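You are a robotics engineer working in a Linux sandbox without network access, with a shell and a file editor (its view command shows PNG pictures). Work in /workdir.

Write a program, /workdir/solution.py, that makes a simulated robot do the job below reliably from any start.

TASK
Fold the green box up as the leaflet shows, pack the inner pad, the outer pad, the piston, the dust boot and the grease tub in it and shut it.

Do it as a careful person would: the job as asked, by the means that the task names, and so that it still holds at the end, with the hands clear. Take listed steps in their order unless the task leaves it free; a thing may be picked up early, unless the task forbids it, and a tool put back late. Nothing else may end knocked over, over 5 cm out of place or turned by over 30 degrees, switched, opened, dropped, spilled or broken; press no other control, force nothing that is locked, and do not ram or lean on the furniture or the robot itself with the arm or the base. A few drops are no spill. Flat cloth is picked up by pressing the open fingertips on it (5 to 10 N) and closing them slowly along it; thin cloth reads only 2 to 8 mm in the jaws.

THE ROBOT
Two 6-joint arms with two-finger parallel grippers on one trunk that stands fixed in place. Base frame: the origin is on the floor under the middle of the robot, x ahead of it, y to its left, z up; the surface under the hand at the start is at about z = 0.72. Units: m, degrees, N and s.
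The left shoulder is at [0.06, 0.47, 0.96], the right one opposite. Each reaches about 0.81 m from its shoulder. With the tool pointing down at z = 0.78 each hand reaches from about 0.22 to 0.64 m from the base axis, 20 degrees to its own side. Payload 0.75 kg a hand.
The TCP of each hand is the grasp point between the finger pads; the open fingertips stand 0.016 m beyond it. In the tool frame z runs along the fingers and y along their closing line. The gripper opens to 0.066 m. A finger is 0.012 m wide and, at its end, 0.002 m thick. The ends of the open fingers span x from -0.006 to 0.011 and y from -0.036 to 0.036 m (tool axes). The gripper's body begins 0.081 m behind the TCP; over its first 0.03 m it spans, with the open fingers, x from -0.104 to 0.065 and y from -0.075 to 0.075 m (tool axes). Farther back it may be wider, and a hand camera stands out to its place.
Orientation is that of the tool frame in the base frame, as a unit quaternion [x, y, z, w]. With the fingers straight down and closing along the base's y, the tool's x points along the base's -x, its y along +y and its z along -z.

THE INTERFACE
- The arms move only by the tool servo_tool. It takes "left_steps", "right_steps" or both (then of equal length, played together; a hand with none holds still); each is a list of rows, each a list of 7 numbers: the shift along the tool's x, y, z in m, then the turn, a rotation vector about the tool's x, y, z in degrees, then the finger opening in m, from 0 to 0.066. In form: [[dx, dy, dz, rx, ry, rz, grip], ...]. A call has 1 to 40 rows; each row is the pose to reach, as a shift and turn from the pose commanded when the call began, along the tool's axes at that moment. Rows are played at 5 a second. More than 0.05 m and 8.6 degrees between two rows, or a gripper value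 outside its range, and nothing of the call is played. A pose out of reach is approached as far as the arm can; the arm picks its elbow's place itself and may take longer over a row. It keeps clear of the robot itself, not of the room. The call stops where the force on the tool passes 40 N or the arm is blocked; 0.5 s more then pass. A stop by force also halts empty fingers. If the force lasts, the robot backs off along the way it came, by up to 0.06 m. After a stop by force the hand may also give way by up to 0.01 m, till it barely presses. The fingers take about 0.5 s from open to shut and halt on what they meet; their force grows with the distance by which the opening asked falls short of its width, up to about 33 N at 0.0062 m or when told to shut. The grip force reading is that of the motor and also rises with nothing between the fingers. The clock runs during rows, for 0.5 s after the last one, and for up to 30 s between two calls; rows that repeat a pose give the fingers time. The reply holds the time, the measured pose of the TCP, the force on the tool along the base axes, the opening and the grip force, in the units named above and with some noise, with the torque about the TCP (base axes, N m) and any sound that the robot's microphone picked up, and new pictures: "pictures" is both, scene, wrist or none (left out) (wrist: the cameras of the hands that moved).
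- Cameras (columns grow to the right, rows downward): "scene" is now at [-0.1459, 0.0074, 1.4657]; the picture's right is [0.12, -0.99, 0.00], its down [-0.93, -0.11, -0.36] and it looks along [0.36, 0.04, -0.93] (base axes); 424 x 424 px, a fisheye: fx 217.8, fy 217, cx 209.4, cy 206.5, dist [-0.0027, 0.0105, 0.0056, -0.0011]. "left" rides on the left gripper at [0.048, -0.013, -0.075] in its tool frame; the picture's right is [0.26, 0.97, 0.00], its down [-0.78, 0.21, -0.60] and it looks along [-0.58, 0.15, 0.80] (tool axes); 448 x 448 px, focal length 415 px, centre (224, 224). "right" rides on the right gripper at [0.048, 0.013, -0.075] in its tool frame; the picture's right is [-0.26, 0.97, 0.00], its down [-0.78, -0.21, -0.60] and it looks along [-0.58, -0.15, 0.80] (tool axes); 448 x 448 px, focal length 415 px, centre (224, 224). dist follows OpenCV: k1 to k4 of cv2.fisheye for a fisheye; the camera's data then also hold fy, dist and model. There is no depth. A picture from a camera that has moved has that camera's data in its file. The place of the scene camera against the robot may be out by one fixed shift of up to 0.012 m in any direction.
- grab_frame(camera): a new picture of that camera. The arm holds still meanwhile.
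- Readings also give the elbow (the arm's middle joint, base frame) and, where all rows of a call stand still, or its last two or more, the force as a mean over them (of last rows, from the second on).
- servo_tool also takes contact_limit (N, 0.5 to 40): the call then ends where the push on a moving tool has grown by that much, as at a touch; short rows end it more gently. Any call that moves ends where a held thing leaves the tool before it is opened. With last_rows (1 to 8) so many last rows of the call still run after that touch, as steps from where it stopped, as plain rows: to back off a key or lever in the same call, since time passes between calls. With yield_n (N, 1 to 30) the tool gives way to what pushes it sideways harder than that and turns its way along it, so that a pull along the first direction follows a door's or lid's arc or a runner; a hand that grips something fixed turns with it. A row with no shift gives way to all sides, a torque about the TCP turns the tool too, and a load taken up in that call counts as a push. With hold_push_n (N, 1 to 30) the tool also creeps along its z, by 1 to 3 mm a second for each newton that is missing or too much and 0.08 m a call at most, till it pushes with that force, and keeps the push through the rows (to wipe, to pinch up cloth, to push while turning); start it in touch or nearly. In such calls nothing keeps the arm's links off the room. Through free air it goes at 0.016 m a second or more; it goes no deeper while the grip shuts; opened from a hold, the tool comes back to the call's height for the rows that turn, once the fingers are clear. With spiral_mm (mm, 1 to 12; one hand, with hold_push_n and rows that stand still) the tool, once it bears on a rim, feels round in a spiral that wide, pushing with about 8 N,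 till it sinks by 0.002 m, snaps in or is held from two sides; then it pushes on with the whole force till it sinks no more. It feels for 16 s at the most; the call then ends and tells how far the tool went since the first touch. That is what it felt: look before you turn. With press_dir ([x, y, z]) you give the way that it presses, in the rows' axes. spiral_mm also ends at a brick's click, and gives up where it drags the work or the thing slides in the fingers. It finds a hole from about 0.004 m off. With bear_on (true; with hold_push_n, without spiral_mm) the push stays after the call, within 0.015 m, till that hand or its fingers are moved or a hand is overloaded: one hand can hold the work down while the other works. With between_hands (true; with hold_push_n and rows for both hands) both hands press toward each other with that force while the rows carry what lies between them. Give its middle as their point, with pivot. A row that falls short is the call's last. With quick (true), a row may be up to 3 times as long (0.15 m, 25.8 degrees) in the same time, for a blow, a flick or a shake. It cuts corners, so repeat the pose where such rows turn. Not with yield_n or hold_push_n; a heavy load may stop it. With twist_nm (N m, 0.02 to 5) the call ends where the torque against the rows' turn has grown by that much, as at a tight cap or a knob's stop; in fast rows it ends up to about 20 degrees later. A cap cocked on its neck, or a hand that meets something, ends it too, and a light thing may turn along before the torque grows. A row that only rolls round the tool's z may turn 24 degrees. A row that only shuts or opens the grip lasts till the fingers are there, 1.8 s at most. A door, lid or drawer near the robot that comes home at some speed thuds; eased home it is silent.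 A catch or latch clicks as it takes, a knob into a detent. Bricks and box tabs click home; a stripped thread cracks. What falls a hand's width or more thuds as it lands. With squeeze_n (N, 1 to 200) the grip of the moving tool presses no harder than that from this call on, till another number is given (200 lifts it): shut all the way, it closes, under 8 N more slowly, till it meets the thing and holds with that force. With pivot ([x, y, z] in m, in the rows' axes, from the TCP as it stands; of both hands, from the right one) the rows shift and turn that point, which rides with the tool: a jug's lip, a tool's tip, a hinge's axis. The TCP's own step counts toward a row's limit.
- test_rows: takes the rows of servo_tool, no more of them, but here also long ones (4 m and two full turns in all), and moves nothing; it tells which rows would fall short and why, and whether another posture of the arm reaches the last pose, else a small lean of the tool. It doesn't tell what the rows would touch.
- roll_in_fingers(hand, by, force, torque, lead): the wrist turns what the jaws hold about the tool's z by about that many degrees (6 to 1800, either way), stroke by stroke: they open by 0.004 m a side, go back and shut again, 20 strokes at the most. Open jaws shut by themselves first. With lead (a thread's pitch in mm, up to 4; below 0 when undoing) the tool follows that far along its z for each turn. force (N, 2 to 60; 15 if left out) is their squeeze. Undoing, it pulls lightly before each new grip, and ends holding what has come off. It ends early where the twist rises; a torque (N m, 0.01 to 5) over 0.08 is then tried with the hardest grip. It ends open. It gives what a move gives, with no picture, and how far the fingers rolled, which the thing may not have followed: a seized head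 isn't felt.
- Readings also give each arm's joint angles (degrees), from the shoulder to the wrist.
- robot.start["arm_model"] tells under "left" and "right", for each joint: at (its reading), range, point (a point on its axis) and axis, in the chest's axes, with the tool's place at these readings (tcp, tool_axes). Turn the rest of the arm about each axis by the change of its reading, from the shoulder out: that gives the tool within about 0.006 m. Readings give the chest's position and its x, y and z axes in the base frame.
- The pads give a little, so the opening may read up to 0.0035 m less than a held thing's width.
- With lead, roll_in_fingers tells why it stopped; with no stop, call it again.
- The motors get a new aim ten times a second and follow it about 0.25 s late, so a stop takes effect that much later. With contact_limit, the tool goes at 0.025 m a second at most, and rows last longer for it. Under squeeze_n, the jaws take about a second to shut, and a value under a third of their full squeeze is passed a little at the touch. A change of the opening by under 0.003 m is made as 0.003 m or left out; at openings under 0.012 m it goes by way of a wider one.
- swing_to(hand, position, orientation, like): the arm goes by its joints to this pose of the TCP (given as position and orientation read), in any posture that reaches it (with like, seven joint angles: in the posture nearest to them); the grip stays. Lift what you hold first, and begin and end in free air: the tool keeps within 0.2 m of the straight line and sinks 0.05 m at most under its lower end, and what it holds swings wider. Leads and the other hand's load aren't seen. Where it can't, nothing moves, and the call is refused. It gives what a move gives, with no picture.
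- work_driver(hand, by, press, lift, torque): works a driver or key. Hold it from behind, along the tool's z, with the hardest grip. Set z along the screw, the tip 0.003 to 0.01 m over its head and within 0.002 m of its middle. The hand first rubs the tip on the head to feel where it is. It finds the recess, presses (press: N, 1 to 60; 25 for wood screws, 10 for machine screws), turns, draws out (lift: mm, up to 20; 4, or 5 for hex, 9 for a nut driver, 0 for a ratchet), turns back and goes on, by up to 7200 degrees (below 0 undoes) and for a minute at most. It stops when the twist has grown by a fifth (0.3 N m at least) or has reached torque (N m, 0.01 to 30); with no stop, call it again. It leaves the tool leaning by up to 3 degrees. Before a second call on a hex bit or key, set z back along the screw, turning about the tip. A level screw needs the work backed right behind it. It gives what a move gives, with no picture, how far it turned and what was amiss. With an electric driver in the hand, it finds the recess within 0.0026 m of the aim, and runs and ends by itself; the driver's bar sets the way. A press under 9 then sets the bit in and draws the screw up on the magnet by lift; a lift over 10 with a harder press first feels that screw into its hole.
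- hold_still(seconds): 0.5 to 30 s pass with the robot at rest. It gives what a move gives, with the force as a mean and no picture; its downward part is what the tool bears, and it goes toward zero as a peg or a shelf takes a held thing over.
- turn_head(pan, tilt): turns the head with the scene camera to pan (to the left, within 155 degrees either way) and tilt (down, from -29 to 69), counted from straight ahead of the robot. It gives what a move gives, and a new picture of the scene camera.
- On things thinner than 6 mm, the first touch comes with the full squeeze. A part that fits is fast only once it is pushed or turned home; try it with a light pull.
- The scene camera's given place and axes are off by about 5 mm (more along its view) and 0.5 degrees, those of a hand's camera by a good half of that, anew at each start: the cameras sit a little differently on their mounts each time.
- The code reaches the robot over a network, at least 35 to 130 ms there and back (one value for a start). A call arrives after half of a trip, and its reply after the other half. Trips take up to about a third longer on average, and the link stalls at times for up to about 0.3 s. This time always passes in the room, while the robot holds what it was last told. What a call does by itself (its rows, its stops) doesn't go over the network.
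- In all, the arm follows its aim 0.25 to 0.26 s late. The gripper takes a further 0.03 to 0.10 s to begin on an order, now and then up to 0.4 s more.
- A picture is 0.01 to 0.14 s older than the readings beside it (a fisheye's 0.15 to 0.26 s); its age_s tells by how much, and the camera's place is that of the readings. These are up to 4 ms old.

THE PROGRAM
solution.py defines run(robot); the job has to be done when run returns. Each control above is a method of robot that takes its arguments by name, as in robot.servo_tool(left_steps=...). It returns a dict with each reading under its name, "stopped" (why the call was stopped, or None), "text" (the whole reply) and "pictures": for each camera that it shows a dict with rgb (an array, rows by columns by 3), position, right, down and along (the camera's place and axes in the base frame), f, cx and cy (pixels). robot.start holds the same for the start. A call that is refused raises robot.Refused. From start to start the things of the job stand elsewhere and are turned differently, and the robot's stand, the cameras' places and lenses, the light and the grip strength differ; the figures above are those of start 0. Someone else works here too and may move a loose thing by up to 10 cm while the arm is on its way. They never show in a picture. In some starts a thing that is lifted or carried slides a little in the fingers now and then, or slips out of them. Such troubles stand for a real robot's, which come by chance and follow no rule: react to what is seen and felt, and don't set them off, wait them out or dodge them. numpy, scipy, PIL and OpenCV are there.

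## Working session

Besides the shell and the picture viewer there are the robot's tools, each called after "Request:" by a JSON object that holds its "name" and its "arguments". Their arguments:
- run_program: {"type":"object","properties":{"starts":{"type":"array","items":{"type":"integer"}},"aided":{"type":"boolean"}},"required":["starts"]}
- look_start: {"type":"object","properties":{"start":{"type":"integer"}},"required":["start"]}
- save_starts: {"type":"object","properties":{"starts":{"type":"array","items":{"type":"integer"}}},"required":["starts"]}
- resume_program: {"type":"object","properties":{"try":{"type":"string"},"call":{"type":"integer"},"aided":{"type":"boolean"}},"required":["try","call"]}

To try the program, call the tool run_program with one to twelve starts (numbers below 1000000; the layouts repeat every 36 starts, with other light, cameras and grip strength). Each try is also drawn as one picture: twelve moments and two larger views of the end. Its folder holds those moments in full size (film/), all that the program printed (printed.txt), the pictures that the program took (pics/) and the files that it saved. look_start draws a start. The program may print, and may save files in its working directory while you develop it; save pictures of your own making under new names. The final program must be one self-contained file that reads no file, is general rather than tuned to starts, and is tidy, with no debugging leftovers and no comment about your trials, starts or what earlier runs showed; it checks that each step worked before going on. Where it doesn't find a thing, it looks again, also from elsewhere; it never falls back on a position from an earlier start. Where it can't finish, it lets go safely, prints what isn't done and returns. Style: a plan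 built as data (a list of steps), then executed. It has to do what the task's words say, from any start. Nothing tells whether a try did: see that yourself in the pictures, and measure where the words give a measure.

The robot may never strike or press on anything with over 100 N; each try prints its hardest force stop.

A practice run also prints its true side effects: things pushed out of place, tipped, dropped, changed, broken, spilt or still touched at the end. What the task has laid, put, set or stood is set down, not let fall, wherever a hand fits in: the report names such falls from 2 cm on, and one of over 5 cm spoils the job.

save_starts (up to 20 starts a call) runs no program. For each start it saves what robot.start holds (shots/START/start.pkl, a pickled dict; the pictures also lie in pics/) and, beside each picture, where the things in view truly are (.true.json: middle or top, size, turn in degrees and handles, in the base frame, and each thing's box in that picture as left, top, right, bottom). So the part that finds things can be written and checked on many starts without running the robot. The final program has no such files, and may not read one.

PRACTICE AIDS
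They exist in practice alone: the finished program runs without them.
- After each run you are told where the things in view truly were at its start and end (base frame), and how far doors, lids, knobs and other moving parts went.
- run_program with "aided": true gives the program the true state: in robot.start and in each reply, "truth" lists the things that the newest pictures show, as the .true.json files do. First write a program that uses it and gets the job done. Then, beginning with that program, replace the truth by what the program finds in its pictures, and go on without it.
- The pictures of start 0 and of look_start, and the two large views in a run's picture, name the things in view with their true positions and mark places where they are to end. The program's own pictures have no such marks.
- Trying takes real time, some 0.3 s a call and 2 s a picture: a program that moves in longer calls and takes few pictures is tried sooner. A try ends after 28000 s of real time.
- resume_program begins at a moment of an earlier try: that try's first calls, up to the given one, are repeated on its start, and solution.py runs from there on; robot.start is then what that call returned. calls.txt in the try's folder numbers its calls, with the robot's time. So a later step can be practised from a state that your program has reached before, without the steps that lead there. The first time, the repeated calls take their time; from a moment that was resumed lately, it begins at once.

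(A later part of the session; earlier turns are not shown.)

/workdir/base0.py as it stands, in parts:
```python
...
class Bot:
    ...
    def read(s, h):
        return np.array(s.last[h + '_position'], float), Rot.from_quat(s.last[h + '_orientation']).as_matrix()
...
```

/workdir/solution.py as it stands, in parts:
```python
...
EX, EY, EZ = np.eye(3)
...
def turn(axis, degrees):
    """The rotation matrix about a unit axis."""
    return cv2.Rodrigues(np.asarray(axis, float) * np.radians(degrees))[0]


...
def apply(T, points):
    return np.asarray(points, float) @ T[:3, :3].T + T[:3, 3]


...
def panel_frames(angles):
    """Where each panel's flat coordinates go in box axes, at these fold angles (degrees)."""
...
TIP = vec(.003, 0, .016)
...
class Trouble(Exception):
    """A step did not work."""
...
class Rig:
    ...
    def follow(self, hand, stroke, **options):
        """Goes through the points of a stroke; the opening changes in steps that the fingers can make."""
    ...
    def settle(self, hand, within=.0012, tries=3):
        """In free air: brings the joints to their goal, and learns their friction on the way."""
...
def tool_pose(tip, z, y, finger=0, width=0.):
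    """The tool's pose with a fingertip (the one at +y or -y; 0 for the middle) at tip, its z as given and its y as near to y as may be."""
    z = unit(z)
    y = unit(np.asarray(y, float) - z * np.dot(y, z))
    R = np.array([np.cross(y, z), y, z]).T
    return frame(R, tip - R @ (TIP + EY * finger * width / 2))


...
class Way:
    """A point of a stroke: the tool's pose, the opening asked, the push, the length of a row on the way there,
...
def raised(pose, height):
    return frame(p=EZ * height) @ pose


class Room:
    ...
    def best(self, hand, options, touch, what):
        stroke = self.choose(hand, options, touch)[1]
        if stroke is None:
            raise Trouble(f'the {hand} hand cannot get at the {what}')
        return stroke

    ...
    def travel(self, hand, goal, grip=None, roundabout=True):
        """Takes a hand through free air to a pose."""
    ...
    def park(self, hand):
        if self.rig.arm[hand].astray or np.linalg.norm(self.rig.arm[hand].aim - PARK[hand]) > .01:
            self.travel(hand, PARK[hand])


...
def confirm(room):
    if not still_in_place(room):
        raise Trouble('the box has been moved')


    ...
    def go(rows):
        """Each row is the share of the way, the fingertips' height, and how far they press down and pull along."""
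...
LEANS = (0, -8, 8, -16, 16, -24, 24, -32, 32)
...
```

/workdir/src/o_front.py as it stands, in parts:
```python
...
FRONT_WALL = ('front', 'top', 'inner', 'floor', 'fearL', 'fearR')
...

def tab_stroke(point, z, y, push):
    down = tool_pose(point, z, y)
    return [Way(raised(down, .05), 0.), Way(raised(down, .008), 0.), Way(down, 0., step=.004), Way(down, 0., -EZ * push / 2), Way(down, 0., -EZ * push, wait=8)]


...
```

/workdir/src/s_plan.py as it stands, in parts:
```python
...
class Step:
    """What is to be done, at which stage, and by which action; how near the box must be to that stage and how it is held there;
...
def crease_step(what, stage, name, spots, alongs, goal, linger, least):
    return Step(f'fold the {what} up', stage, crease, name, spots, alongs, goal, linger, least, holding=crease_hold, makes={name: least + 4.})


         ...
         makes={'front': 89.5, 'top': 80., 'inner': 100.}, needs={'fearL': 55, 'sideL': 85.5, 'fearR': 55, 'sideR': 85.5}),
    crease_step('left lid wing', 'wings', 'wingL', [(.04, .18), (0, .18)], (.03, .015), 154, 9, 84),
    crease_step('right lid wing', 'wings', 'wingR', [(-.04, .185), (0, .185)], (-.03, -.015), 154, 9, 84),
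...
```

```bash
cd /workdir && python3 - <<'P'
s=open('src/o_front.py').read()
i=s.index('def tab_stroke')
s=s[:i]+'''def tab_stroke(point, z, y):
    down = tool_pose(point, z, y)
    return [Way(raised(down, .05), 0.), Way(raised(down, .008), 0.), Way(down, 0., step=.004), Way(down, 0., -EZ * 9), Way(down, 0., -EZ * 18, wait=8)]


def press_tabs(room):
    """Presses the ridge of the double wall down with the breadth of the fingertips, so that its tabs sit as deep as they go."""
    rig, point = room.rig, apply(room.box @ panel_frames(room.angles)['top'], (0, -.1295, 0))
    options = [(abs(lean) / 20, tab_stroke(point, turn(room.box[:3, 1], lean) @ -EZ, side * room.box[:3, 0])) for lean in LEANS[:7] for side in (1, -1)]
    stroke = room.best('right', options, FRONT_WALL, 'front wall')
    room.travel('right', stroke[0].pose, 0.)
    confirm(room)
    rig.follow('right', stroke[1:2])
    rig.settle('right')
    rig.follow('right', stroke[2:])
    sunk = point[2] - apply(rig.arm['right'].pose, TIP)[2]
    rig.follow('right', stroke[2::-1])
    if sunk > .009:
        raise Trouble('the fingertips have missed the ridge')
    room.angles.update(top=89., inner=91.)
    room.park('right')
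'''
open('src/o_front.py','w').write(s)
s=open('src/s_plan.py').read()
a="    crease_step('left lid wing'"
s=s.replace(a,"    Step('press the tabs home', 'front', press_tabs, within=.035),\n"+a,1)
open('src/s_plan.py','w').write(s)
P
grep -n "PLAN\|\.holding\|\.makes" src/*.py | cut -c1-220; grep -n "^def slide" -A12 src/*.py | cut -c1-200; grep -n "^def choose_stages" -B42 -A28 src/*.py | cut -d- -f3- | cut -c1-200; python3 final.py; python3 -c "import solution; print(len(solution.PLAN))"; diff old/solution_082.py solution.py | wc -l
```

```text
src/r_stage.py:26:        if step.holding and worst < limit:
src/r_stage.py:28:            worst = max(worst, room.pair(*step.holding(room, *step.arguments))[0])
src/r_stage.py:29:        angles = angles | step.makes
src/r_stage.py:39:        steps, rim, best = [step for step in PLAN if step.stage == stage], low_rim(angles), (np.inf, None)
src/r_stage.py:54:            angles = angles | step.makes
src/s_plan.py:9:        self.within, self.holding, self.makes, self.needs = within, holding, makes or {}, needs or {}
src/s_plan.py:25:PLAN = [
src/s_plan.py:59:    step = PLAN[number]
src/s_plan.py:68:    return min((max(k for k in range(number) if name in PLAN[k].makes) for name in undone), default=number)
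src/s_plan.py:73:    failures, troubled = [0] * len(PLAN), False
src/s_plan.py:74:    while number < len(PLAN) and failures[number] < ATTEMPTS:
src/s_plan.py:78:            step = PLAN[number]
src/s_plan.py:86:            print(f'{PLAN[number].what}: {trouble}')
src/z_run.py:8:    if done < len(PLAN):
src/z_run.py:9:        print('Not done:', '; '.join(step.what for step in PLAN[done:]) + '.')
src/k_shift.py:16:def slide_once(room, goal, press, places=SLIDE_SPOTS):
src/k_shift.py-17-    """Slides the box toward a pose, with a fingertip of each hand that has places on it. Tells whether the hands found a way to."""
src/k_shift.py-18-    rig, start, spots, axes = room.rig, room.box, {}, {}
src/k_shift.py-19-    flat = [name for name, T in panel_frames(room.angles).items() if T[2, 2] > .999]
src/k_shift.py-20-    path = [(blend(start, goal, s), height) for s, height in ((0, .07), (0, CARD), (.5, CARD), (1, CARD), (1, .07))]
src/k_shift.py-21-    for hand in HANDS:
src/k_shift.py-22-        room.park(hand)
src/k_shift.py-23-    for hand in places:
src/k_shift.py-24-        options = []
src/k_shift.py-25-        for k, (panel, y) in enumerate(places[hand]):
src/k_shift.py-26-            for x in (0, .05, -.05) if panel in flat else ():
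src/k_shift.py-27-                for cost, z, closing in leaning(hand, apply(path[2][0], (x, y, CARD))):
src/k_shift.py-28-                    stroke = [Way(tool_pose(apply(box, (x, y, height)), z, closing), 0., -EZ * press, box=box) for box, height in path]
--
src/k_shift.py:73:def slide(room, stage, within):
src/k_shift.py-74-    """Brings the box to a stage if it is not within reach of that, and measures where it has got to.
src/k_shift.py-75-    Where it has lagged far behind the fingertips, they press more firmly the next time."""
src/k_shift.py-76-    goal = room.stages[stage]
src/k_shift.py-77-    for limit, light, firm in ((within, 10.5, 10.5), (.005, 9, 14), (.008, 9, 14), (.012, 7.5, 14), (.02, 14, 14)):
src/k_shift.py-78-        gap = gap_between(room.box, goal)
src/k_shift.py-79-        press = firm if gap > .016 else light
src/k_shift.py-80-        if gap < limit or not (slide_once(room, goal, press) or drag_box(room, goal, press)):
src/k_shift.py-81-            return
src/k_shift.py-82-        room.park('right')
src/k_shift.py-83-        inspect(room, 'left', near=('lid',) if stage == 'wings' else ('floor',))
src/k_shift.py-84-    if gap_between(room.box, goal) > .02:
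src/k_shift.py-85-        raise Trouble('the box does not get to its place')
# ---------------------------------------------------------------- where the box lies for each piece of the work

# The places of the floor's middle at which both arms work best, if nothing is in the way.
STAGES = {'side': (.36, .11), 'ears': (.417, .06), 'front': (.32, .06), 'wings': (.397, -.095), 'lid': (.34, -.01)}
SHIFTS = sorted((vec(x, y, 0) * .014 for x in range(-2, 6) for y in range(-2, 7)), key=np.linalg.norm)


def low_rim(angles):
    """Points along the outline of the box as it is folded so far."""
    frames = panel_frames(angles)
    rims = [(name, a + (b - a) * s) for name, (*_, outline) in PANELS.items() for a, b in zip(outline, np.roll(outline, 1, 0)) for s in np.linspace(0, 1, 8)]
    return np.array([apply(frames[name], (*point, CARD)) for name, point in rims])


def place_cost(room, start, pose, rim):
    """What it costs to slide the box close by other things, or to have it near the bench's edge."""
    gaps = np.array([room.bench.clearance(apply(blend(start, pose, s), rim)) for s in np.linspace(0, 1, 7)])
    passing, lying = (np.minimum(gaps[0], .014) - gaps.min(0)).max(), .012 - gaps[-1].min()
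    return 400 * (max(0, passing) + max(0, lying)) + 150 * max(0, .06 - room.bench.support(pose[:3, 3]))


def rehearse(room, steps, angles, limit):
    """The cost of the hardest of some steps, with the box where room has it; nothing moves."""
    worst = 0.
    for step in steps:
        if step.holding and worst < limit:
            room.angles = dict(angles)
            worst = max(worst, room.pair(*step.holding(room, *step.arguments))[0])
        angles = angles | step.makes
    return worst


src/r_stage.py:33:def choose_stages(room, easy=4.5):
    """Finds the place for each stage, and how far each spot of the bench is from where the box, or a finger beside it, will be."""
    trial, angles, start, solids = Room(room.rig), {}, room.box, []
    room.rig.room = room  # DEV
    trial.bench = room.bench
    for stage, middle in STAGES.items():
        steps, rim, best = [step for step in PLAN if step.stage == stage], low_rim(angles), (np.inf, None)
        poses = [frame(p=shift + (*middle, TABLE)) for shift in SHIFTS]
        costs = [20 * np.linalg.norm(shift) + place_cost(room, start, pose, rim) for shift, pose in zip(SHIFTS, poses)]
        for k in np.argsort(costs):
            if costs[k] + easy < best[0]:
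                trial.box = poses[k]
                best = min(best, (costs[k] + max(easy, rehearse(trial, steps, angles, best[0] - costs[k])), poses[k]), key=lambda pair: pair[0])
        if best[1] is None:
            raise Trouble(f'no room for the work on the {stage}')
        print('stage', stage, best[1][:2, 3].round(3), 'cost %.1f' % best[0])  # DEV
        frames = panel_frames(angles)
        for s in np.linspace(0, 1, 7):
            solids += [block(blend(start, best[1], s) @ frames[name], (*outline.min(0), 0), (*outline.max(0), CARD)) for name, (*_, outline) in PANELS.items()]
        room.stages[stage] = start = best[1]
        for step in steps:
            angles = angles | step.makes
    solids.append(block(room.stages['front'], (-.06, -.22, 0), (.06, 0, CARD)))
    room.work_area = room.bench.distances(solids)


unused []
undefined []
2743 lines; longest 184
23
26
```

```bash
cd /workdir && cp solution.py old/solution_085.py && cp -r src old/src_085 && ls runs | grep -c "start30[2-5][0-9]"; grep -n "DEV\|open(\|pickle\|truth" solution.py | head
```

```text
0
728:    """What is known of one arm: its readings, its last command, and how both differ from the truth."""
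```

Request:
{"name": "run_program", "arguments": {"starts": [3025,3028,3030,3033,3035,3043,3047,3049,3054,3057]}}

```text
start 3025: the program ran to its end; ended at 1454 s after 696 calls; force stops 0; side effects: none; picture: runs/085_start3025/film.png
truly, at the start (base frame, m): green box middle [0.312, 0.137, 0.721], turned 7.0 degrees; inner pad middle [0.307, -0.093, 0.728], turned 15.0 degrees; green box inside top [0.312, 0.138, 0.723], turned 7.0 degrees; outer pad middle [0.411, -0.19, 0.728], turned -22.0 degrees; piston middle [0.247, -0.187, 0.733], turned 21.0 degrees; dust boot middle [0.417, -0.11, 0.728], turned -74.0 degrees; grease tub middle [0.558, -0.164, 0.732], turned 153.0 degrees; green box right side middle [0.437, 0.151, 0.721], turned to 0.0 degrees (shut 90.0, open 0.0); green box right front ear middle [0.449, 0.049, 0.721], turned to -0.0 degrees (shut 90.0, open 0.0); green box front wall middle [0.324, 0.036, 0.721], turned to -0.0 degrees (shut 90.0, open 0.0); green box wall top middle [0.327, 0.009, 0.721], turned to -0.0 degrees (shut 90.0, open 0.0); green box right back ear middle [0.425, 0.251, 0.721], turned to 0.0 degrees (shut 90.0, open 0.0); green box back wall middle [0.301, 0.237, 0.721], turned to -0.0 degrees (shut 90.0, open 0.0); green box inner wall middle [0.33, -0.017, 0.721], turned to -0.0 degrees (shut 90.0, open 0.0); coolant outlet middle [0.233, -0.323, 0.749], turned -90.0 degrees; green box right lid wing middle [0.404, 0.348, 0.721], turned to 0.0 degrees (shut 90.0, open 0.0)
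truly, at the end (base frame, m): green box middle [0.347, -0.011, 0.721], turned 0.0 degrees; inner pad middle [0.3, -0.029, 0.731], turned 0.0 degrees; outer pad middle [0.312, 0.031, 0.731], turned 0.0 degrees; new thermostat middle [0.318, -0.493, 0.745], turned -90.0 degrees; rusty thermostat middle [0.448, -0.493, 0.745], turned -90.0 degrees; coolant outlet middle [0.233, -0.323, 0.749], turned -90.0 degrees; scrap tray middle [0.328, -0.643, 0.735], turned -90.0 degrees; leaflet middle [0.687, -0.483, 0.853], turned -90.0 degrees
truly, parts that move: green box right side turns from 90 (shut) to 0 (open) degrees: 0 at the start, 0 to 158.8 on the way, 89.8 at the end; green box right front ear turns from 90 (shut) to 0 (open) degrees: -0 at the start, -71.4 to 164.5 on the way, 89.6 at the end; green box front wall turns from 90 (shut) to 0 (open) degrees: -0 at the start, -0.1 to 90.6 on the way, 89.4 at the end; green box wall top turns from 90 (shut) to 0 (open) degrees: -0 at the start, -0.2 to 98.5 on the way, 87.4 at the end; green box right back ear turns from 90 (shut) to 0 (open) degrees: 0 at the start, -71.3 to 168.2 on the way, 89.4 at the end; green box back wall turns from 90 (shut) to 0 (open) degrees: -0 at the start, -1.1 to 90.5 on the way, 87.4 at the end; green box inner wall turns from 90 (shut) to 0 (open) degrees: -0 at the start, -0 to 110.2 on the way, 91.7 at the end; green box right lid wing turns from 90 (shut) to 0 (open) degrees: 0 at the start, 0 to 150.8 on the way, 87.8 at the end
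The box is folded, packed and shut.

start 3028: the program ran to its end; ended at 1604 s after 765 calls; force stops 0; side effects: none; picture: runs/085_start3028/film.png
truly, at the start (base frame, m): green box middle [0.426, 0.196, 0.721], turned 11.0 degrees; inner pad middle [0.515, -0.111, 0.728], turned 172.0 degrees; green box inside top [0.425, 0.197, 0.723], turned 11.0 degrees; outer pad middle [0.318, -0.064, 0.728], turned 14.0 degrees; piston middle [0.252, -0.163, 0.733], turned -134.0 degrees; dust boot middle [0.355, -0.134, 0.728], turned -7.0 degrees; grease tub middle [0.476, -0.038, 0.732], turned -131.0 degrees; green box back wall middle [0.406, 0.295, 0.721], turned to -0.0 degrees (shut 90.0, open 0.0); green box left side middle [0.302, 0.172, 0.721], turned to 0.0 degrees (shut 90.0, open 0.0); green box left back ear middle [0.283, 0.27, 0.721], turned to 0.0 degrees (shut 90.0, open 0.0); green box front wall middle [0.445, 0.097, 0.721], turned to -0.0 degrees (shut 90.0, open 0.0); green box right side middle [0.549, 0.22, 0.721], turned to 0.0 degrees (shut 90.0, open 0.0); green box right back ear middle [0.53, 0.318, 0.721], turned to 0.0 degrees (shut 90.0, open 0.0); green box lid middle [0.388, 0.388, 0.721], turned to 0.0 degrees (shut 90.0, open 0.0); green box wall top middle [0.45, 0.07, 0.721], turned to -0.0 degrees (shut 90.0, open 0.0); green box left front ear middle [0.322, 0.071, 0.721], turned to -0.0 degrees (shut 90.0, open 0.0)
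truly, at the end (base frame, m): green box middle [0.344, -0.015, 0.721], turned -1.0 degrees; inner pad middle [0.298, -0.037, 0.731], turned -1.0 degrees; outer pad middle [0.314, 0.023, 0.731], turned 180.0 degrees; piston middle [0.415, -0.01, 0.736], turned 31.0 degrees; grease tub middle [0.382, 0.018, 0.735], turned -130.0 degrees; new thermostat middle [0.368, -0.443, 0.745], turned -90.0 degrees; scrap tray middle [0.378, -0.593, 0.735], turned -90.0 degrees; rusty thermostat middle [0.498, -0.443, 0.745], turned -90.0 degrees; coolant outlet middle [0.283, -0.273, 0.749], turned -90.0 degrees
truly, parts that move: green box back wall turns from 90 (shut) to 0 (open) degrees: -0 at the start, -0.2 to 90.6 on the way, 87.3 at the end; green box left side turns from 90 (shut) to 0 (open) degrees: 0 at the start, 0 to 155.6 on the way, 89.6 at the end; green box left back ear turns from 90 (shut) to 0 (open) degrees: 0 at the start, -61.4 to 166 on the way, 89.4 at the end; green box front wall turns from 90 (shut) to 0 (open) degrees: -0 at the start, -0 to 90.5 on the way, 89.4 at the end; green box right side turns from 90 (shut) to 0 (open) degrees: 0 at the start, 0 to 158.1 on the way, 89.9 at the end; green box right back ear turns from 90 (shut) to 0 (open) degrees: 0 at the start, -69.6 to 172 on the way, 89.4 at the end; green box lid turns from 90 (shut) to 0 (open) degrees: 0 at the start, -0.3 to 92 on the way, 92 at the end; green box wall top turns from 90 (shut) to 0 (open) degrees: -0 at the start, -0.3 to 98.1 on the way, 84.2 at the end
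The box is folded, packed and shut.

start 3030: the program ran to its end; ended at 1499 s after 704 calls; force stops 1, the hardest at 40 N; side effects: none; picture: runs/085_start3030/film.png
truly, at the start (base frame, m): green box middle [0.413, 0.103, 0.721], turned -24.0 degrees; inner pad middle [0.453, -0.157, 0.728], turned 179.0 degrees; green box inside top [0.413, 0.104, 0.723], turned -24.0 degrees; outer pad middle [0.665, -0.184, 0.728], turned -50.0 degrees; piston middle [0.263, -0.127, 0.733], turned 68.0 degrees; dust boot middle [0.464, -0.241, 0.728], turned 80.0 degrees; grease tub middle [0.327, -0.201, 0.732], turned 135.0 degrees; green box front wall middle [0.372, 0.01, 0.721], turned to -0.0 degrees (shut 90.0, open 0.0); green box wall top middle [0.361, -0.015, 0.721], turned to -0.0 degrees (shut 90.0, open 0.0); green box left front ear middle [0.256, 0.06, 0.721], turned to -0.0 degrees (shut 90.0, open 0.0); green box left side middle [0.298, 0.154, 0.721], turned to 0.0 degrees (shut 90.0, open 0.0); green box inner wall middle [0.35, -0.039, 0.721], turned to -0.0 degrees (shut 90.0, open 0.0); green box back wall middle [0.453, 0.195, 0.721], turned to -0.0 degrees (shut 90.0, open 0.0); green box right front ear middle [0.486, -0.042, 0.721], turned to -0.0 degrees (shut 90.0, open 0.0); green box right side middle [0.527, 0.051, 0.721], turned to 0.0 degrees (shut 90.0, open 0.0); green box left back ear middle [0.339, 0.245, 0.721], turned to 0.0 degrees (shut 90.0, open 0.0)
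truly, at the end (base frame, m): green box middle [0.343, -0.024, 0.721], turned -2.0 degrees; inner pad middle [0.295, -0.04, 0.731], turned 179.0 degrees; outer pad middle [0.31, 0.019, 0.731], turned 178.0 degrees; grease tub middle [0.379, 0.013, 0.735], turned -96.0 degrees; new thermostat middle [0.368, -0.543, 0.745], turned -90.0 degrees; coolant outlet middle [0.283, -0.373, 0.749], turned -90.0 degrees; rusty thermostat middle [0.498, -0.543, 0.745], turned -90.0 degrees; scrap tray middle [0.378, -0.693, 0.735], turned -90.0 degrees
truly, parts that move: green box front wall turns from 90 (shut) to 0 (open) degrees: -0 at the start, -0 to 90.7 on the way, 89.4 at the end; green box wall top turns from 90 (shut) to 0 (open) degrees: -0 at the start, -0.2 to 98.8 on the way, 87.9 at the end; green box left front ear turns from 90 (shut) to 0 (open) degrees: -0 at the start, -72 to 172 on the way, 89.6 at the end; green box left side turns from 90 (shut) to 0 (open) degrees: 0 at the start, 0 to 158.8 on the way, 91.2 at the end; green box inner wall turns from 90 (shut) to 0 (open) degrees: -0 at the start, -0 to 110.3 on the way, 91.3 at the end; green box back wall turns from 90 (shut) to 0 (open) degrees: -0 at the start, -0.1 to 90.6 on the way, 87.3 at the end; green box right front ear turns from 90 (shut) to 0 (open) degrees: -0 at the start, -71.8 to 172 on the way, 89.6 at the end; green box right side turns from 90 (shut) to 0 (open) degrees: 0 at the start, 0 to 158.9 on the way, 91.1 at the end
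The box is folded, packed and shut.

start 3033: the program ran to its end; ended at 1560 s after 719 calls; force stops 0; side effects: none; picture: runs/085_start3033/film.png
truly, at the start (base frame, m): green box middle [0.37, 0.196, 0.721], turned -15.0 degrees; inner pad middle [0.373, -0.104, 0.728], turned 6.0 degrees; green box inside top [0.37, 0.197, 0.723], turned -15.0 degrees; outer pad middle [0.523, -0.178, 0.728], turned -45.0 degrees; piston middle [0.288, -0.119, 0.733], turned -91.0 degrees; dust boot middle [0.56, 0.099, 0.728], turned 62.0 degrees; grease tub middle [0.547, -0.06, 0.732], turned 162.0 degrees; green box right side middle [0.491, 0.164, 0.721], turned to 0.0 degrees (shut 90.0, open 0.0); green box back wall middle [0.395, 0.293, 0.721], turned to -0.0 degrees (shut 90.0, open 0.0); green box front wall middle [0.344, 0.098, 0.721], turned to -0.0 degrees (shut 90.0, open 0.0); green box right back ear middle [0.516, 0.261, 0.721], turned to 0.0 degrees (shut 90.0, open 0.0); coolant outlet middle [0.283, -0.273, 0.749], turned -90.0 degrees; green box wall top middle [0.337, 0.072, 0.721], turned to -0.0 degrees (shut 90.0, open 0.0); green box right front ear middle [0.465, 0.065, 0.721], turned to -0.0 degrees (shut 90.0, open 0.0); green box left side middle [0.248, 0.227, 0.721], turned to 0.0 degrees (shut 90.0, open 0.0); green box inner wall middle [0.331, 0.046, 0.721], turned to -0.0 degrees (shut 90.0, open 0.0)
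truly, at the end (base frame, m): green box middle [0.351, -0.022, 0.721], turned -1.0 degrees; inner pad middle [0.303, -0.043, 0.731], turned -2.0 degrees; outer pad middle [0.322, 0.014, 0.731], turned -2.0 degrees; piston middle [0.418, -0.023, 0.736], turned 57.0 degrees; grease tub middle [0.386, 0.01, 0.735], turned 129.0 degrees; new thermostat middle [0.368, -0.443, 0.745], turned -90.0 degrees; scrap tray middle [0.378, -0.593, 0.735], turned -90.0 degrees; rusty thermostat middle [0.498, -0.443, 0.745], turned -90.0 degrees; coolant outlet middle [0.283, -0.273, 0.749], turned -90.0 degrees
truly, parts that move: green box right side turns from 90 (shut) to 0 (open) degrees: 0 at the start, 0 to 159.1 on the way, 90.3 at the end; green box back wall turns from 90 (shut) to 0 (open) degrees: -0 at the start, -0.1 to 90.6 on the way, 87.3 at the end; green box front wall turns from 90 (shut) to 0 (open) degrees: -0 at the start, -0.1 to 90.6 on the way, 89.4 at the end; green box right back ear turns from 90 (shut) to 0 (open) degrees: 0 at the start, -72.5 to 172 on the way, 89.4 at the end; green box wall top turns from 90 (shut) to 0 (open) degrees: -0 at the start, -0.2 to 98.1 on the way, 84.2 at the end; green box right front ear turns from 90 (shut) to 0 (open) degrees: -0 at the start, -72.6 to 172 on the way, 89.6 at the end; green box left side turns from 90 (shut) to 0 (open) degrees: 0 at the start, 0 to 155.5 on the way, 89.9 at the end; green box inner wall turns from 90 (shut) to 0 (open) degrees: -0 at the start, -0 to 111.1 on the way, 94.9 at the end
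The box is folded, packed and shut.

start 3035: the program ran to its end; ended at 1620 s after 731 calls; force stops 2, the hardest at 40 N; side effects: none; picture: runs/085_start3035/film.png
truly, at the start (base frame, m): green box middle [0.393, 0.074, 0.721], turned -15.0 degrees; inner pad middle [0.276, -0.194, 0.728], turned 72.0 degrees; green box inside top [0.394, 0.076, 0.723], turned -15.0 degrees; outer pad middle [0.385, -0.158, 0.728], turned 149.0 degrees; piston middle [0.548, -0.104, 0.733], turned -109.0 degrees; dust boot middle [0.388, -0.247, 0.728], turned -16.0 degrees; grease tub middle [0.543, -0.228, 0.732], turned 165.0 degrees; green box front wall middle [0.367, -0.024, 0.721], turned to -0.0 degrees (shut 90.0, open 0.0); green box wall top middle [0.36, -0.05, 0.721], turned to -0.0 degrees (shut 90.0, open 0.0); green box left side middle [0.272, 0.106, 0.721], turned to 0.0 degrees (shut 90.0, open 0.0); green box inner wall middle [0.353, -0.076, 0.721], turned to -0.0 degrees (shut 90.0, open 0.0); green box left front ear middle [0.246, 0.007, 0.721], turned to -0.0 degrees (shut 90.0, open 0.0); green box back wall middle [0.419, 0.171, 0.721], turned to -0.0 degrees (shut 90.0, open 0.0); green box right side middle [0.515, 0.042, 0.721], turned to 0.0 degrees (shut 90.0, open 0.0); green box right front ear middle [0.488, -0.057, 0.721], turned to -0.0 degrees (shut 90.0, open 0.0); green box left back ear middle [0.298, 0.203, 0.721], turned to 0.0 degrees (shut 90.0, open 0.0)
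truly, at the end (base frame, m): green box middle [0.341, -0.024, 0.721], turned 0.0 degrees; inner pad middle [0.311, -0.047, 0.731], turned 180.0 degrees; outer pad middle [0.315, 0.015, 0.731], turned 179.0 degrees; piston middle [0.419, -0.024, 0.736], turned -153.0 degrees; dust boot middle [0.382, -0.046, 0.731], turned -93.0 degrees; grease tub middle [0.384, 0.013, 0.735], turned 89.0 degrees; new thermostat middle [0.368, -0.543, 0.745], turned -90.0 degrees; coolant outlet middle [0.283, -0.373, 0.749], turned -90.0 degrees; rusty thermostat middle [0.498, -0.543, 0.745], turned -90.0 degrees; scrap tray middle [0.378, -0.693, 0.735], turned -90.0 degrees
truly, parts that move: green box front wall turns from 90 (shut) to 0 (open) degrees: -0 at the start, -0 to 90.6 on the way, 89.4 at the end; green box wall top turns from 90 (shut) to 0 (open) degrees: -0 at the start, -0.1 to 98.6 on the way, 85.5 at the end; green box left side turns from 90 (shut) to 0 (open) degrees: 0 at the start, 0 to 158.3 on the way, 90.9 at the end; green box inner wall turns from 90 (shut) to 0 (open) degrees: -0 at the start, -0 to 110 on the way, 93.6 at the end; green box left front ear turns from 90 (shut) to 0 (open) degrees: -0 at the start, -70.3 to 172 on the way, 89.6 at the end; green box back wall turns from 90 (shut) to 0 (open) degrees: -0 at the start, -0.2 to 90.7 on the way, 87.4 at the end; green box right side turns from 90 (shut) to 0 (open) degrees: 0 at the start, 0 to 158.8 on the way, 91.1 at the end; green box right front ear turns from 90 (shut) to 0 (open) degrees: -0 at the start, -72.2 to 172 on the way, 89.6 at the end
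pack the outer pad: the outer pad does not lie clear of the walls
The box is folded, packed and shut.

start 3043: the program ran to its end; ended at 1906 s after 884 calls; force stops 9, the hardest at 41 N; side effects: none; picture: runs/085_start3043/film.png
truly, at the start (base frame, m): green box middle [0.408, 0.171, 0.721], turned 25.0 degrees; inner pad middle [0.248, -0.07, 0.728], turned 7.0 degrees; green box inside top [0.408, 0.172, 0.723], turned 25.0 degrees; outer pad middle [0.548, -0.146, 0.728], turned 152.0 degrees; piston middle [0.329, -0.104, 0.733], turned -171.0 degrees; dust boot middle [0.45, -0.144, 0.728], turned -167.0 degrees; grease tub middle [0.237, -0.15, 0.732], turned 13.0 degrees; green box left side middle [0.294, 0.118, 0.721], turned to 0.0 degrees (shut 90.0, open 0.0); green box left front ear middle [0.338, 0.025, 0.721], turned to -0.0 degrees (shut 90.0, open 0.0); green box left back ear middle [0.252, 0.209, 0.721], turned to 0.0 degrees (shut 90.0, open 0.0); green box front wall middle [0.451, 0.079, 0.721], turned to -0.0 degrees (shut 90.0, open 0.0); green box back wall middle [0.366, 0.262, 0.721], turned to -0.0 degrees (shut 90.0, open 0.0); green box wall top middle [0.463, 0.054, 0.721], turned to -0.0 degrees (shut 90.0, open 0.0); green box inner wall middle [0.474, 0.03, 0.721], turned to -0.0 degrees (shut 90.0, open 0.0); green box left lid wing middle [0.22, 0.303, 0.721], turned to 0.0 degrees (shut 90.0, open 0.0); coolant outlet middle [0.233, -0.323, 0.749], turned -90.0 degrees
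truly, at the end (base frame, m): green box middle [0.351, -0.021, 0.721], turned -1.0 degrees; inner pad middle [0.31, -0.034, 0.731], turned -2.0 degrees; green box inside top [0.351, -0.019, 0.723], turned -1.0 degrees; outer pad middle [0.324, 0.024, 0.731], turned 0.0 degrees; piston middle [0.422, -0.014, 0.736], turned -31.0 degrees; dust boot middle [0.392, -0.054, 0.731], turned -139.0 degrees; grease tub middle [0.394, 0.011, 0.735], turned 133.0 degrees; new thermostat middle [0.318, -0.493, 0.745], turned -90.0 degrees; rusty thermostat middle [0.448, -0.493, 0.745], turned -90.0 degrees; coolant outlet middle [0.233, -0.323, 0.749], turned -90.0 degrees; scrap tray middle [0.328, -0.643, 0.735], turned -90.0 degrees; leaflet middle [0.687, -0.483, 0.853], turned -90.0 degrees
truly, parts that move: green box left side turns from 90 (shut) to 0 (open) degrees: 0 at the start, 0 to 158.6 on the way, 91.1 at the end; green box left front ear turns from 90 (shut) to 0 (open) degrees: -0 at the start, -71.4 to 172 on the way, 89.6 at the end; green box left back ear turns from 90 (shut) to 0 (open) degrees: 0 at the start, -71.4 to 172 on the way, 89.5 at the end; green box front wall turns from 90 (shut) to 0 (open) degrees: -0 at the start, -0 to 90.7 on the way, 89.4 at the end; green box back wall turns from 90 (shut) to 0 (open) degrees: -0 at the start, -0.5 to 90.7 on the way, 87.3 at the end; green box wall top turns from 90 (shut) to 0 (open) degrees: -0 at the start, -0.2 to 98.5 on the way, 83.3 at the end; green box inner wall turns from 90 (shut) to 0 (open) degrees: -0 at the start, -0 to 110.1 on the way, 95.8 at the end; green box left lid wing turns from 90 (shut) to 0 (open) degrees: 0 at the start, 0 to 155 on the way, 92 at the end
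clear the parts out of the way: the piston is not where it was
fold the right side up: the box does not get to its place
The box is folded, packed and shut.

start 3047: the program ran to its end; ended at 1539 s after 728 calls; force stops 2, the hardest at 40 N; side effects: none; picture: runs/085_start3047/film.png
truly, at the start (base frame, m): green box middle [0.39, 0.081, 0.721], turned -11.0 degrees; inner pad middle [0.349, -0.141, 0.728], turned 95.0 degrees; green box inside top [0.39, 0.083, 0.723], turned -11.0 degrees; outer pad middle [0.541, -0.208, 0.728], turned 165.0 degrees; piston middle [0.439, -0.219, 0.733], turned 12.0 degrees; dust boot middle [0.593, 0.066, 0.728], turned -144.0 degrees; grease tub middle [0.429, -0.159, 0.732], turned -164.0 degrees; green box inner wall middle [0.361, -0.071, 0.721], turned to -0.0 degrees (shut 90.0, open 0.0); coolant outlet middle [0.283, -0.323, 0.749], turned -90.0 degrees; green box wall top middle [0.366, -0.045, 0.721], turned to -0.0 degrees (shut 90.0, open 0.0); green box front wall middle [0.371, -0.018, 0.721], turned to -0.0 degrees (shut 90.0, open 0.0); green box right front ear middle [0.494, -0.043, 0.721], turned to -0.0 degrees (shut 90.0, open 0.0); green box left side middle [0.267, 0.104, 0.721], turned to 0.0 degrees (shut 90.0, open 0.0); green box back wall middle [0.409, 0.18, 0.721], turned to -0.0 degrees (shut 90.0, open 0.0); green box left back ear middle [0.286, 0.203, 0.721], turned to 0.0 degrees (shut 90.0, open 0.0); green box left front ear middle [0.248, 0.004, 0.721], turned to -0.0 degrees (shut 90.0, open 0.0)
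truly, at the end (base frame, m): green box middle [0.343, -0.013, 0.721], turned -1.0 degrees; inner pad middle [0.3, -0.034, 0.731], turned 179.0 degrees; outer pad middle [0.31, 0.025, 0.731], turned 180.0 degrees; piston middle [0.413, -0.01, 0.736], turned -60.0 degrees; dust boot middle [0.374, -0.034, 0.731], turned -97.0 degrees; grease tub middle [0.377, 0.026, 0.735], turned -89.0 degrees; new thermostat middle [0.368, -0.493, 0.745], turned -90.0 degrees; rusty thermostat middle [0.498, -0.493, 0.745], turned -90.0 degrees; coolant outlet middle [0.283, -0.323, 0.749], turned -90.0 degrees; scrap tray middle [0.378, -0.643, 0.735], turned -90.0 degrees
truly, parts that move: green box inner wall turns from 90 (shut) to 0 (open) degrees: -0 at the start, -0.6 to 110.7 on the way, 94.5 at the end; green box wall top turns from 90 (shut) to 0 (open) degrees: -0 at the start, -0.2 to 98.8 on the way, 84.6 at the end; green box front wall turns from 90 (shut) to 0 (open) degrees: -0 at the start, -0.1 to 90.6 on the way, 89.4 at the end; green box right front ear turns from 90 (shut) to 0 (open) degrees: -0 at the start, -72.3 to 172 on the way, 89.6 at the end; green box left side turns from 90 (shut) to 0 (open) degrees: 0 at the start, 0 to 157.6 on the way, 91.1 at the end; green box back wall turns from 90 (shut) to 0 (open) degrees: -0 at the start, -0.1 to 90.5 on the way, 87.5 at the end; green box left back ear turns from 90 (shut) to 0 (open) degrees: 0 at the start, -68 to 172 on the way, 89.5 at the end; green box left front ear turns from 90 (shut) to 0 (open) degrees: -0 at the start, -68 to 172 on the way, 89.6 at the end
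clear the parts out of the way: the inner pad is not where it was
The box is folded, packed and shut.

start 3049: the program ran to its end; ended at 1530 s after 705 calls; force stops 0; side effects: none; picture: runs/085_start3049/film.png
truly, at the start (base frame, m): green box middle [0.353, 0.178, 0.721], turned -13.0 degrees; inner pad middle [0.546, -0.049, 0.728], turned -11.0 degrees; green box inside top [0.353, 0.18, 0.723], turned -13.0 degrees; outer pad middle [0.4, -0.112, 0.728], turned 25.0 degrees; piston middle [0.319, -0.196, 0.733], turned -29.0 degrees; dust boot middle [0.279, -0.114, 0.728], turned -139.0 degrees; grease tub middle [0.529, -0.159, 0.732], turned 61.0 degrees; green box front wall middle [0.33, 0.08, 0.721], turned to -0.0 degrees (shut 90.0, open 0.0); green box wall top middle [0.324, 0.053, 0.721], turned to -0.0 degrees (shut 90.0, open 0.0); green box inner wall middle [0.318, 0.027, 0.721], turned to -0.0 degrees (shut 90.0, open 0.0); coolant outlet middle [0.283, -0.323, 0.749], turned -90.0 degrees; green box right front ear middle [0.452, 0.05, 0.721], turned to -0.0 degrees (shut 90.0, open 0.0); green box right side middle [0.475, 0.149, 0.721], turned to 0.0 degrees (shut 90.0, open 0.0); green box left side middle [0.23, 0.206, 0.721], turned to 0.0 degrees (shut 90.0, open 0.0); green box back wall middle [0.375, 0.276, 0.721], turned to -0.0 degrees (shut 90.0, open 0.0); green box right back ear middle [0.497, 0.247, 0.721], turned to 0.0 degrees (shut 90.0, open 0.0)
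truly, at the end (base frame, m): green box middle [0.342, -0.026, 0.721], turned -1.0 degrees; inner pad middle [0.3, -0.043, 0.731], turned -2.0 degrees; outer pad middle [0.313, 0.016, 0.731], turned 178.0 degrees; piston middle [0.413, -0.027, 0.736], turned 104.0 degrees; grease tub middle [0.382, 0.005, 0.735], turned 76.0 degrees; new thermostat middle [0.368, -0.493, 0.745], turned -90.0 degrees; rusty thermostat middle [0.498, -0.493, 0.745], turned -90.0 degrees; coolant outlet middle [0.283, -0.323, 0.749], turned -90.0 degrees; scrap tray middle [0.378, -0.643, 0.735], turned -90.0 degrees
truly, parts that move: green box front wall turns from 90 (shut) to 0 (open) degrees: -0 at the start, -0 to 90.6 on the way, 89.4 at the end; green box wall top turns from 90 (shut) to 0 (open) degrees: -0 at the start, -0.2 to 98.7 on the way, 85.4 at the end; green box inner wall turns from 90 (shut) to 0 (open) degrees: -0 at the start, -0.2 to 109.8 on the way, 93.7 at the end; green box right front ear turns from 90 (shut) to 0 (open) degrees: -0 at the start, -69.5 to 172 on the way, 89.6 at the end; green box right side turns from 90 (shut) to 0 (open) degrees: 0 at the start, 0 to 158.3 on the way, 90.6 at the end; green box left side turns from 90 (shut) to 0 (open) degrees: 0 at the start, 0 to 157 on the way, 91.2 at the end; green box back wall turns from 90 (shut) to 0 (open) degrees: -0 at the start, -0.1 to 90.7 on the way, 87.3 at the end; green box right back ear turns from 90 (shut) to 0 (open) degrees: 0 at the start, -69.5 to 172 on the way, 89.5 at the end
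The box is folded, packed and shut.

start 3054: the program ran to its end; ended at 1599 s after 736 calls; force stops 0; side effects: none; picture: runs/085_start3054/film.png
truly, at the start (base frame, m): green box middle [0.421, 0.161, 0.721], turned -20.0 degrees; inner pad middle [0.289, -0.026, 0.728], turned -2.0 degrees; green box inside top [0.421, 0.163, 0.723], turned -20.0 degrees; outer pad middle [0.463, -0.072, 0.728], turned 1.0 degrees; piston middle [0.322, -0.133, 0.733], turned -126.0 degrees; dust boot middle [0.503, -0.185, 0.728], turned 127.0 degrees; grease tub middle [0.576, -0.057, 0.732], turned -117.0 degrees; green box left side middle [0.303, 0.205, 0.721], turned to 0.0 degrees (shut 90.0, open 0.0); green box left front ear middle [0.267, 0.109, 0.721], turned to -0.0 degrees (shut 90.0, open 0.0); green box front wall middle [0.386, 0.067, 0.721], turned to -0.0 degrees (shut 90.0, open 0.0); green box wall top middle [0.376, 0.041, 0.721], turned to -0.0 degrees (shut 90.0, open 0.0); green box inner wall middle [0.367, 0.016, 0.721], turned to -0.0 degrees (shut 90.0, open 0.0); green box left back ear middle [0.338, 0.299, 0.721], turned to 0.0 degrees (shut 90.0, open 0.0); green box back wall middle [0.456, 0.256, 0.721], turned to -0.0 degrees (shut 90.0, open 0.0); coolant outlet middle [0.283, -0.273, 0.749], turned -90.0 degrees; green box right side middle [0.538, 0.118, 0.721], turned to 0.0 degrees (shut 90.0, open 0.0)
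truly, at the end (base frame, m): green box middle [0.353, -0.019, 0.721], turned 0.0 degrees; inner pad middle [0.303, -0.036, 0.731], turned 1.0 degrees; green box inside top [0.353, -0.017, 0.723], turned 0.0 degrees; outer pad middle [0.321, 0.019, 0.731], turned 179.0 degrees; piston middle [0.42, -0.016, 0.736], turned -7.0 degrees; grease tub middle [0.385, 0.015, 0.735], turned 54.0 degrees; new thermostat middle [0.368, -0.443, 0.745], turned -90.0 degrees; scrap tray middle [0.378, -0.593, 0.735], turned -90.0 degrees; rusty thermostat middle [0.498, -0.443, 0.745], turned -90.0 degrees; coolant outlet middle [0.283, -0.273, 0.749], turned -90.0 degrees
truly, parts that move: green box left side turns from 90 (shut) to 0 (open) degrees: 0 at the start, 0 to 155.7 on the way, 90.8 at the end; green box left front ear turns from 90 (shut) to 0 (open) degrees: -0 at the start, -62.1 to 172 on the way, 89.6 at the end; green box front wall turns from 90 (shut) to 0 (open) degrees: -0 at the start, -0 to 90.6 on the way, 89.4 at the end; green box wall top turns from 90 (shut) to 0 (open) degrees: -0 at the start, -0.2 to 98.3 on the way, 85.6 at the end; green box inner wall turns from 90 (shut) to 0 (open) degrees: -0 at the start, -0 to 110.7 on the way, 93.6 at the end; green box left back ear turns from 90 (shut) to 0 (open) degrees: 0 at the start, -62.1 to 172 on the way, 90.4 at the end; green box back wall turns from 90 (shut) to 0 (open) degrees: -0 at the start, -0.1 to 90.6 on the way, 87.3 at the end; green box right side turns from 90 (shut) to 0 (open) degrees: 0 at the start, 0 to 158.3 on the way, 91 at the end
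The box is folded, packed and shut.

start 3057: the program ran to its end; ended at 1614 s after 784 calls; force stops 0; side effects: none; picture: runs/085_start3057/film.png
truly, at the start (base frame, m): green box middle [0.458, 0.231, 0.721], turned 27.0 degrees; inner pad middle [0.28, -0.059, 0.728], turned -56.0 degrees; green box inside top [0.457, 0.232, 0.723], turned 27.0 degrees; outer pad middle [0.619, -0.119, 0.728], turned 5.0 degrees; piston middle [0.312, -0.144, 0.733], turned 172.0 degrees; dust boot middle [0.488, -0.06, 0.728], turned 131.0 degrees; grease tub middle [0.412, -0.029, 0.732], turned -52.0 degrees; green box left back ear middle [0.301, 0.263, 0.721], turned to 0.0 degrees (shut 90.0, open 0.0); green box left side middle [0.346, 0.174, 0.721], turned to 0.0 degrees (shut 90.0, open 0.0); green box back wall middle [0.413, 0.321, 0.721], turned to -0.0 degrees (shut 90.0, open 0.0); green box left lid wing middle [0.265, 0.356, 0.721], turned to 0.0 degrees (shut 90.0, open 0.0); green box left front ear middle [0.393, 0.083, 0.721], turned to -0.0 degrees (shut 90.0, open 0.0); green box lid middle [0.369, 0.406, 0.721], turned to 0.0 degrees (shut 90.0, open 0.0); green box front wall middle [0.504, 0.141, 0.721], turned to -0.0 degrees (shut 90.0, open 0.0); coolant outlet middle [0.283, -0.273, 0.749], turned -90.0 degrees; green box wall top middle [0.516, 0.117, 0.721], turned to -0.0 degrees (shut 90.0, open 0.0)
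truly, at the end (base frame, m): green box middle [0.343, -0.017, 0.721], turned -1.0 degrees; green box inside top [0.343, -0.015, 0.723], turned -1.0 degrees; outer pad middle [0.316, 0.026, 0.731], turned 179.0 degrees; piston middle [0.413, -0.013, 0.736], turned -68.0 degrees; grease tub middle [0.384, 0.015, 0.735], turned -38.0 degrees; new thermostat middle [0.368, -0.443, 0.745], turned -90.0 degrees; scrap tray middle [0.378, -0.593, 0.735], turned -90.0 degrees; rusty thermostat middle [0.498, -0.443, 0.745], turned -90.0 degrees; coolant outlet middle [0.283, -0.273, 0.749], turned -90.0 degrees
truly, parts that move: green box left back ear turns from 90 (shut) to 0 (open) degrees: 0 at the start, -61.5 to 172 on the way, 89.4 at the end; green box left side turns from 90 (shut) to 0 (open) degrees: 0 at the start, 0 to 155.6 on the way, 89.9 at the end; green box back wall turns from 90 (shut) to 0 (open) degrees: -0 at the start, -0.1 to 90.5 on the way, 87.3 at the end; green box left lid wing turns from 90 (shut) to 0 (open) degrees: 0 at the start, 0 to 152.5 on the way, 89.9 at the end; green box left front ear turns from 90 (shut) to 0 (open) degrees: -0 at the start, -61.5 to 164.8 on the way, 89.6 at the end; green box lid turns from 90 (shut) to 0 (open) degrees: 0 at the start, -0.5 to 92.6 on the way, 92.6 at the end; green box front wall turns from 90 (shut) to 0 (open) degrees: -0 at the start, -0.1 to 90.6 on the way, 89.4 at the end; green box wall top turns from 90 (shut) to 0 (open) degrees: -0 at the start, -0.2 to 98.1 on the way, 88.1 at the end
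clear the parts out of the way: the inner pad is not between the fingers
The box is folded, packed and shut.
```

```bash
cd /workdir; python3 /tmp/ends.py 85 2>&1 | tail -3; python3 /tmp/tray.py 85 2>&1 | tail -3; cat /tmp/ends.py; cat /tmp/tray.py; ls -la /tmp/ends.png /tmp/tray.png; grep -n -i "stop\|force" runs/085_start3043/calls.txt | head -20; head -3 runs/085_start3043/calls.txt; cat runs/085_start3043/printed.txt; cmp solution.py runs/085_start3043/solution.py && echo same
```

```text
import sys,glob
from PIL import Image, ImageDraw
run=sys.argv[1]
ds=sorted(glob.glob(f'/workdir/runs/{run}_start*'))
W=Image.new('RGB',(320*5,(240+320)*2))
for i,d in enumerate(ds[:10]):
    f=sorted(glob.glob(d+'/film/*.png'))[-1]
    m=Image.open(f); s=m.size[0]/424
    m=m.crop([int(v*s) for v in (150,50,310,170)]).resize((320,240),Image.LANCZOS)
    ImageDraw.Draw(m).text((4,4),d[-9:],fill='red')
    W.paste(m,(320*(i%5),560*(i//5)))
    f=sorted(glob.glob(d+'/pics/*_right.png'),key=lambda n:int(n.split('/')[-1].split('_')[0]))[-1]
    W.paste(Image.open(f).resize((320,320)),(320*(i%5),560*(i//5)+240))
W.save('/tmp/ends.png')
import sys,glob
from PIL import Image, ImageDraw
run=sys.argv[1]
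ds=sorted(glob.glob(f'/workdir/runs/{run}_start*'))
W=Image.new('RGB',(320*5,320*2))
key=lambda n:int(n.split('/')[-1].split('_')[0])
for i,d in enumerate(ds[:10]):
    fs=sorted(glob.glob(d+'/pics/*.png'),key=key)
    k=max(j for j,f in enumerate(fs) if f.endswith('scene.png'))
    while not fs[k].endswith('right.png'): k-=1
    m=Image.open(fs[k]).resize((320,320))
    ImageDraw.Draw(m).text((4,4),d[-9:]+' '+fs[k].split('/')[-1],fill='cyan')
    W.paste(m,(320*(i%5),320*(i//5)))
W.save('/tmp/tray.png')
-rw-r--r-- 1 agent agent 5290 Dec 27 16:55 /tmp/ends.png
-rw-r--r-- 1 agent agent 3057 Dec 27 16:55 /tmp/tray.png
1 1.8 s swing_to
2 3.6 s swing_to
3 4.9 s turn_head
clear the parts out of the way: the piston is not where it was
fold the right side up: the box does not get to its place
The box is folded, packed and shut.
same
```

```bash
cd /workdir && python3 /tmp/ends.py 085 && python3 /tmp/tray.py 085; ls -la /tmp/ends.png /tmp/tray.png
```

```text
-rw-r--r-- 1 agent agent 2420403 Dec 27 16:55 /tmp/ends.png
-rw-r--r-- 1 agent agent 1369767 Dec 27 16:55 /tmp/tray.png
```

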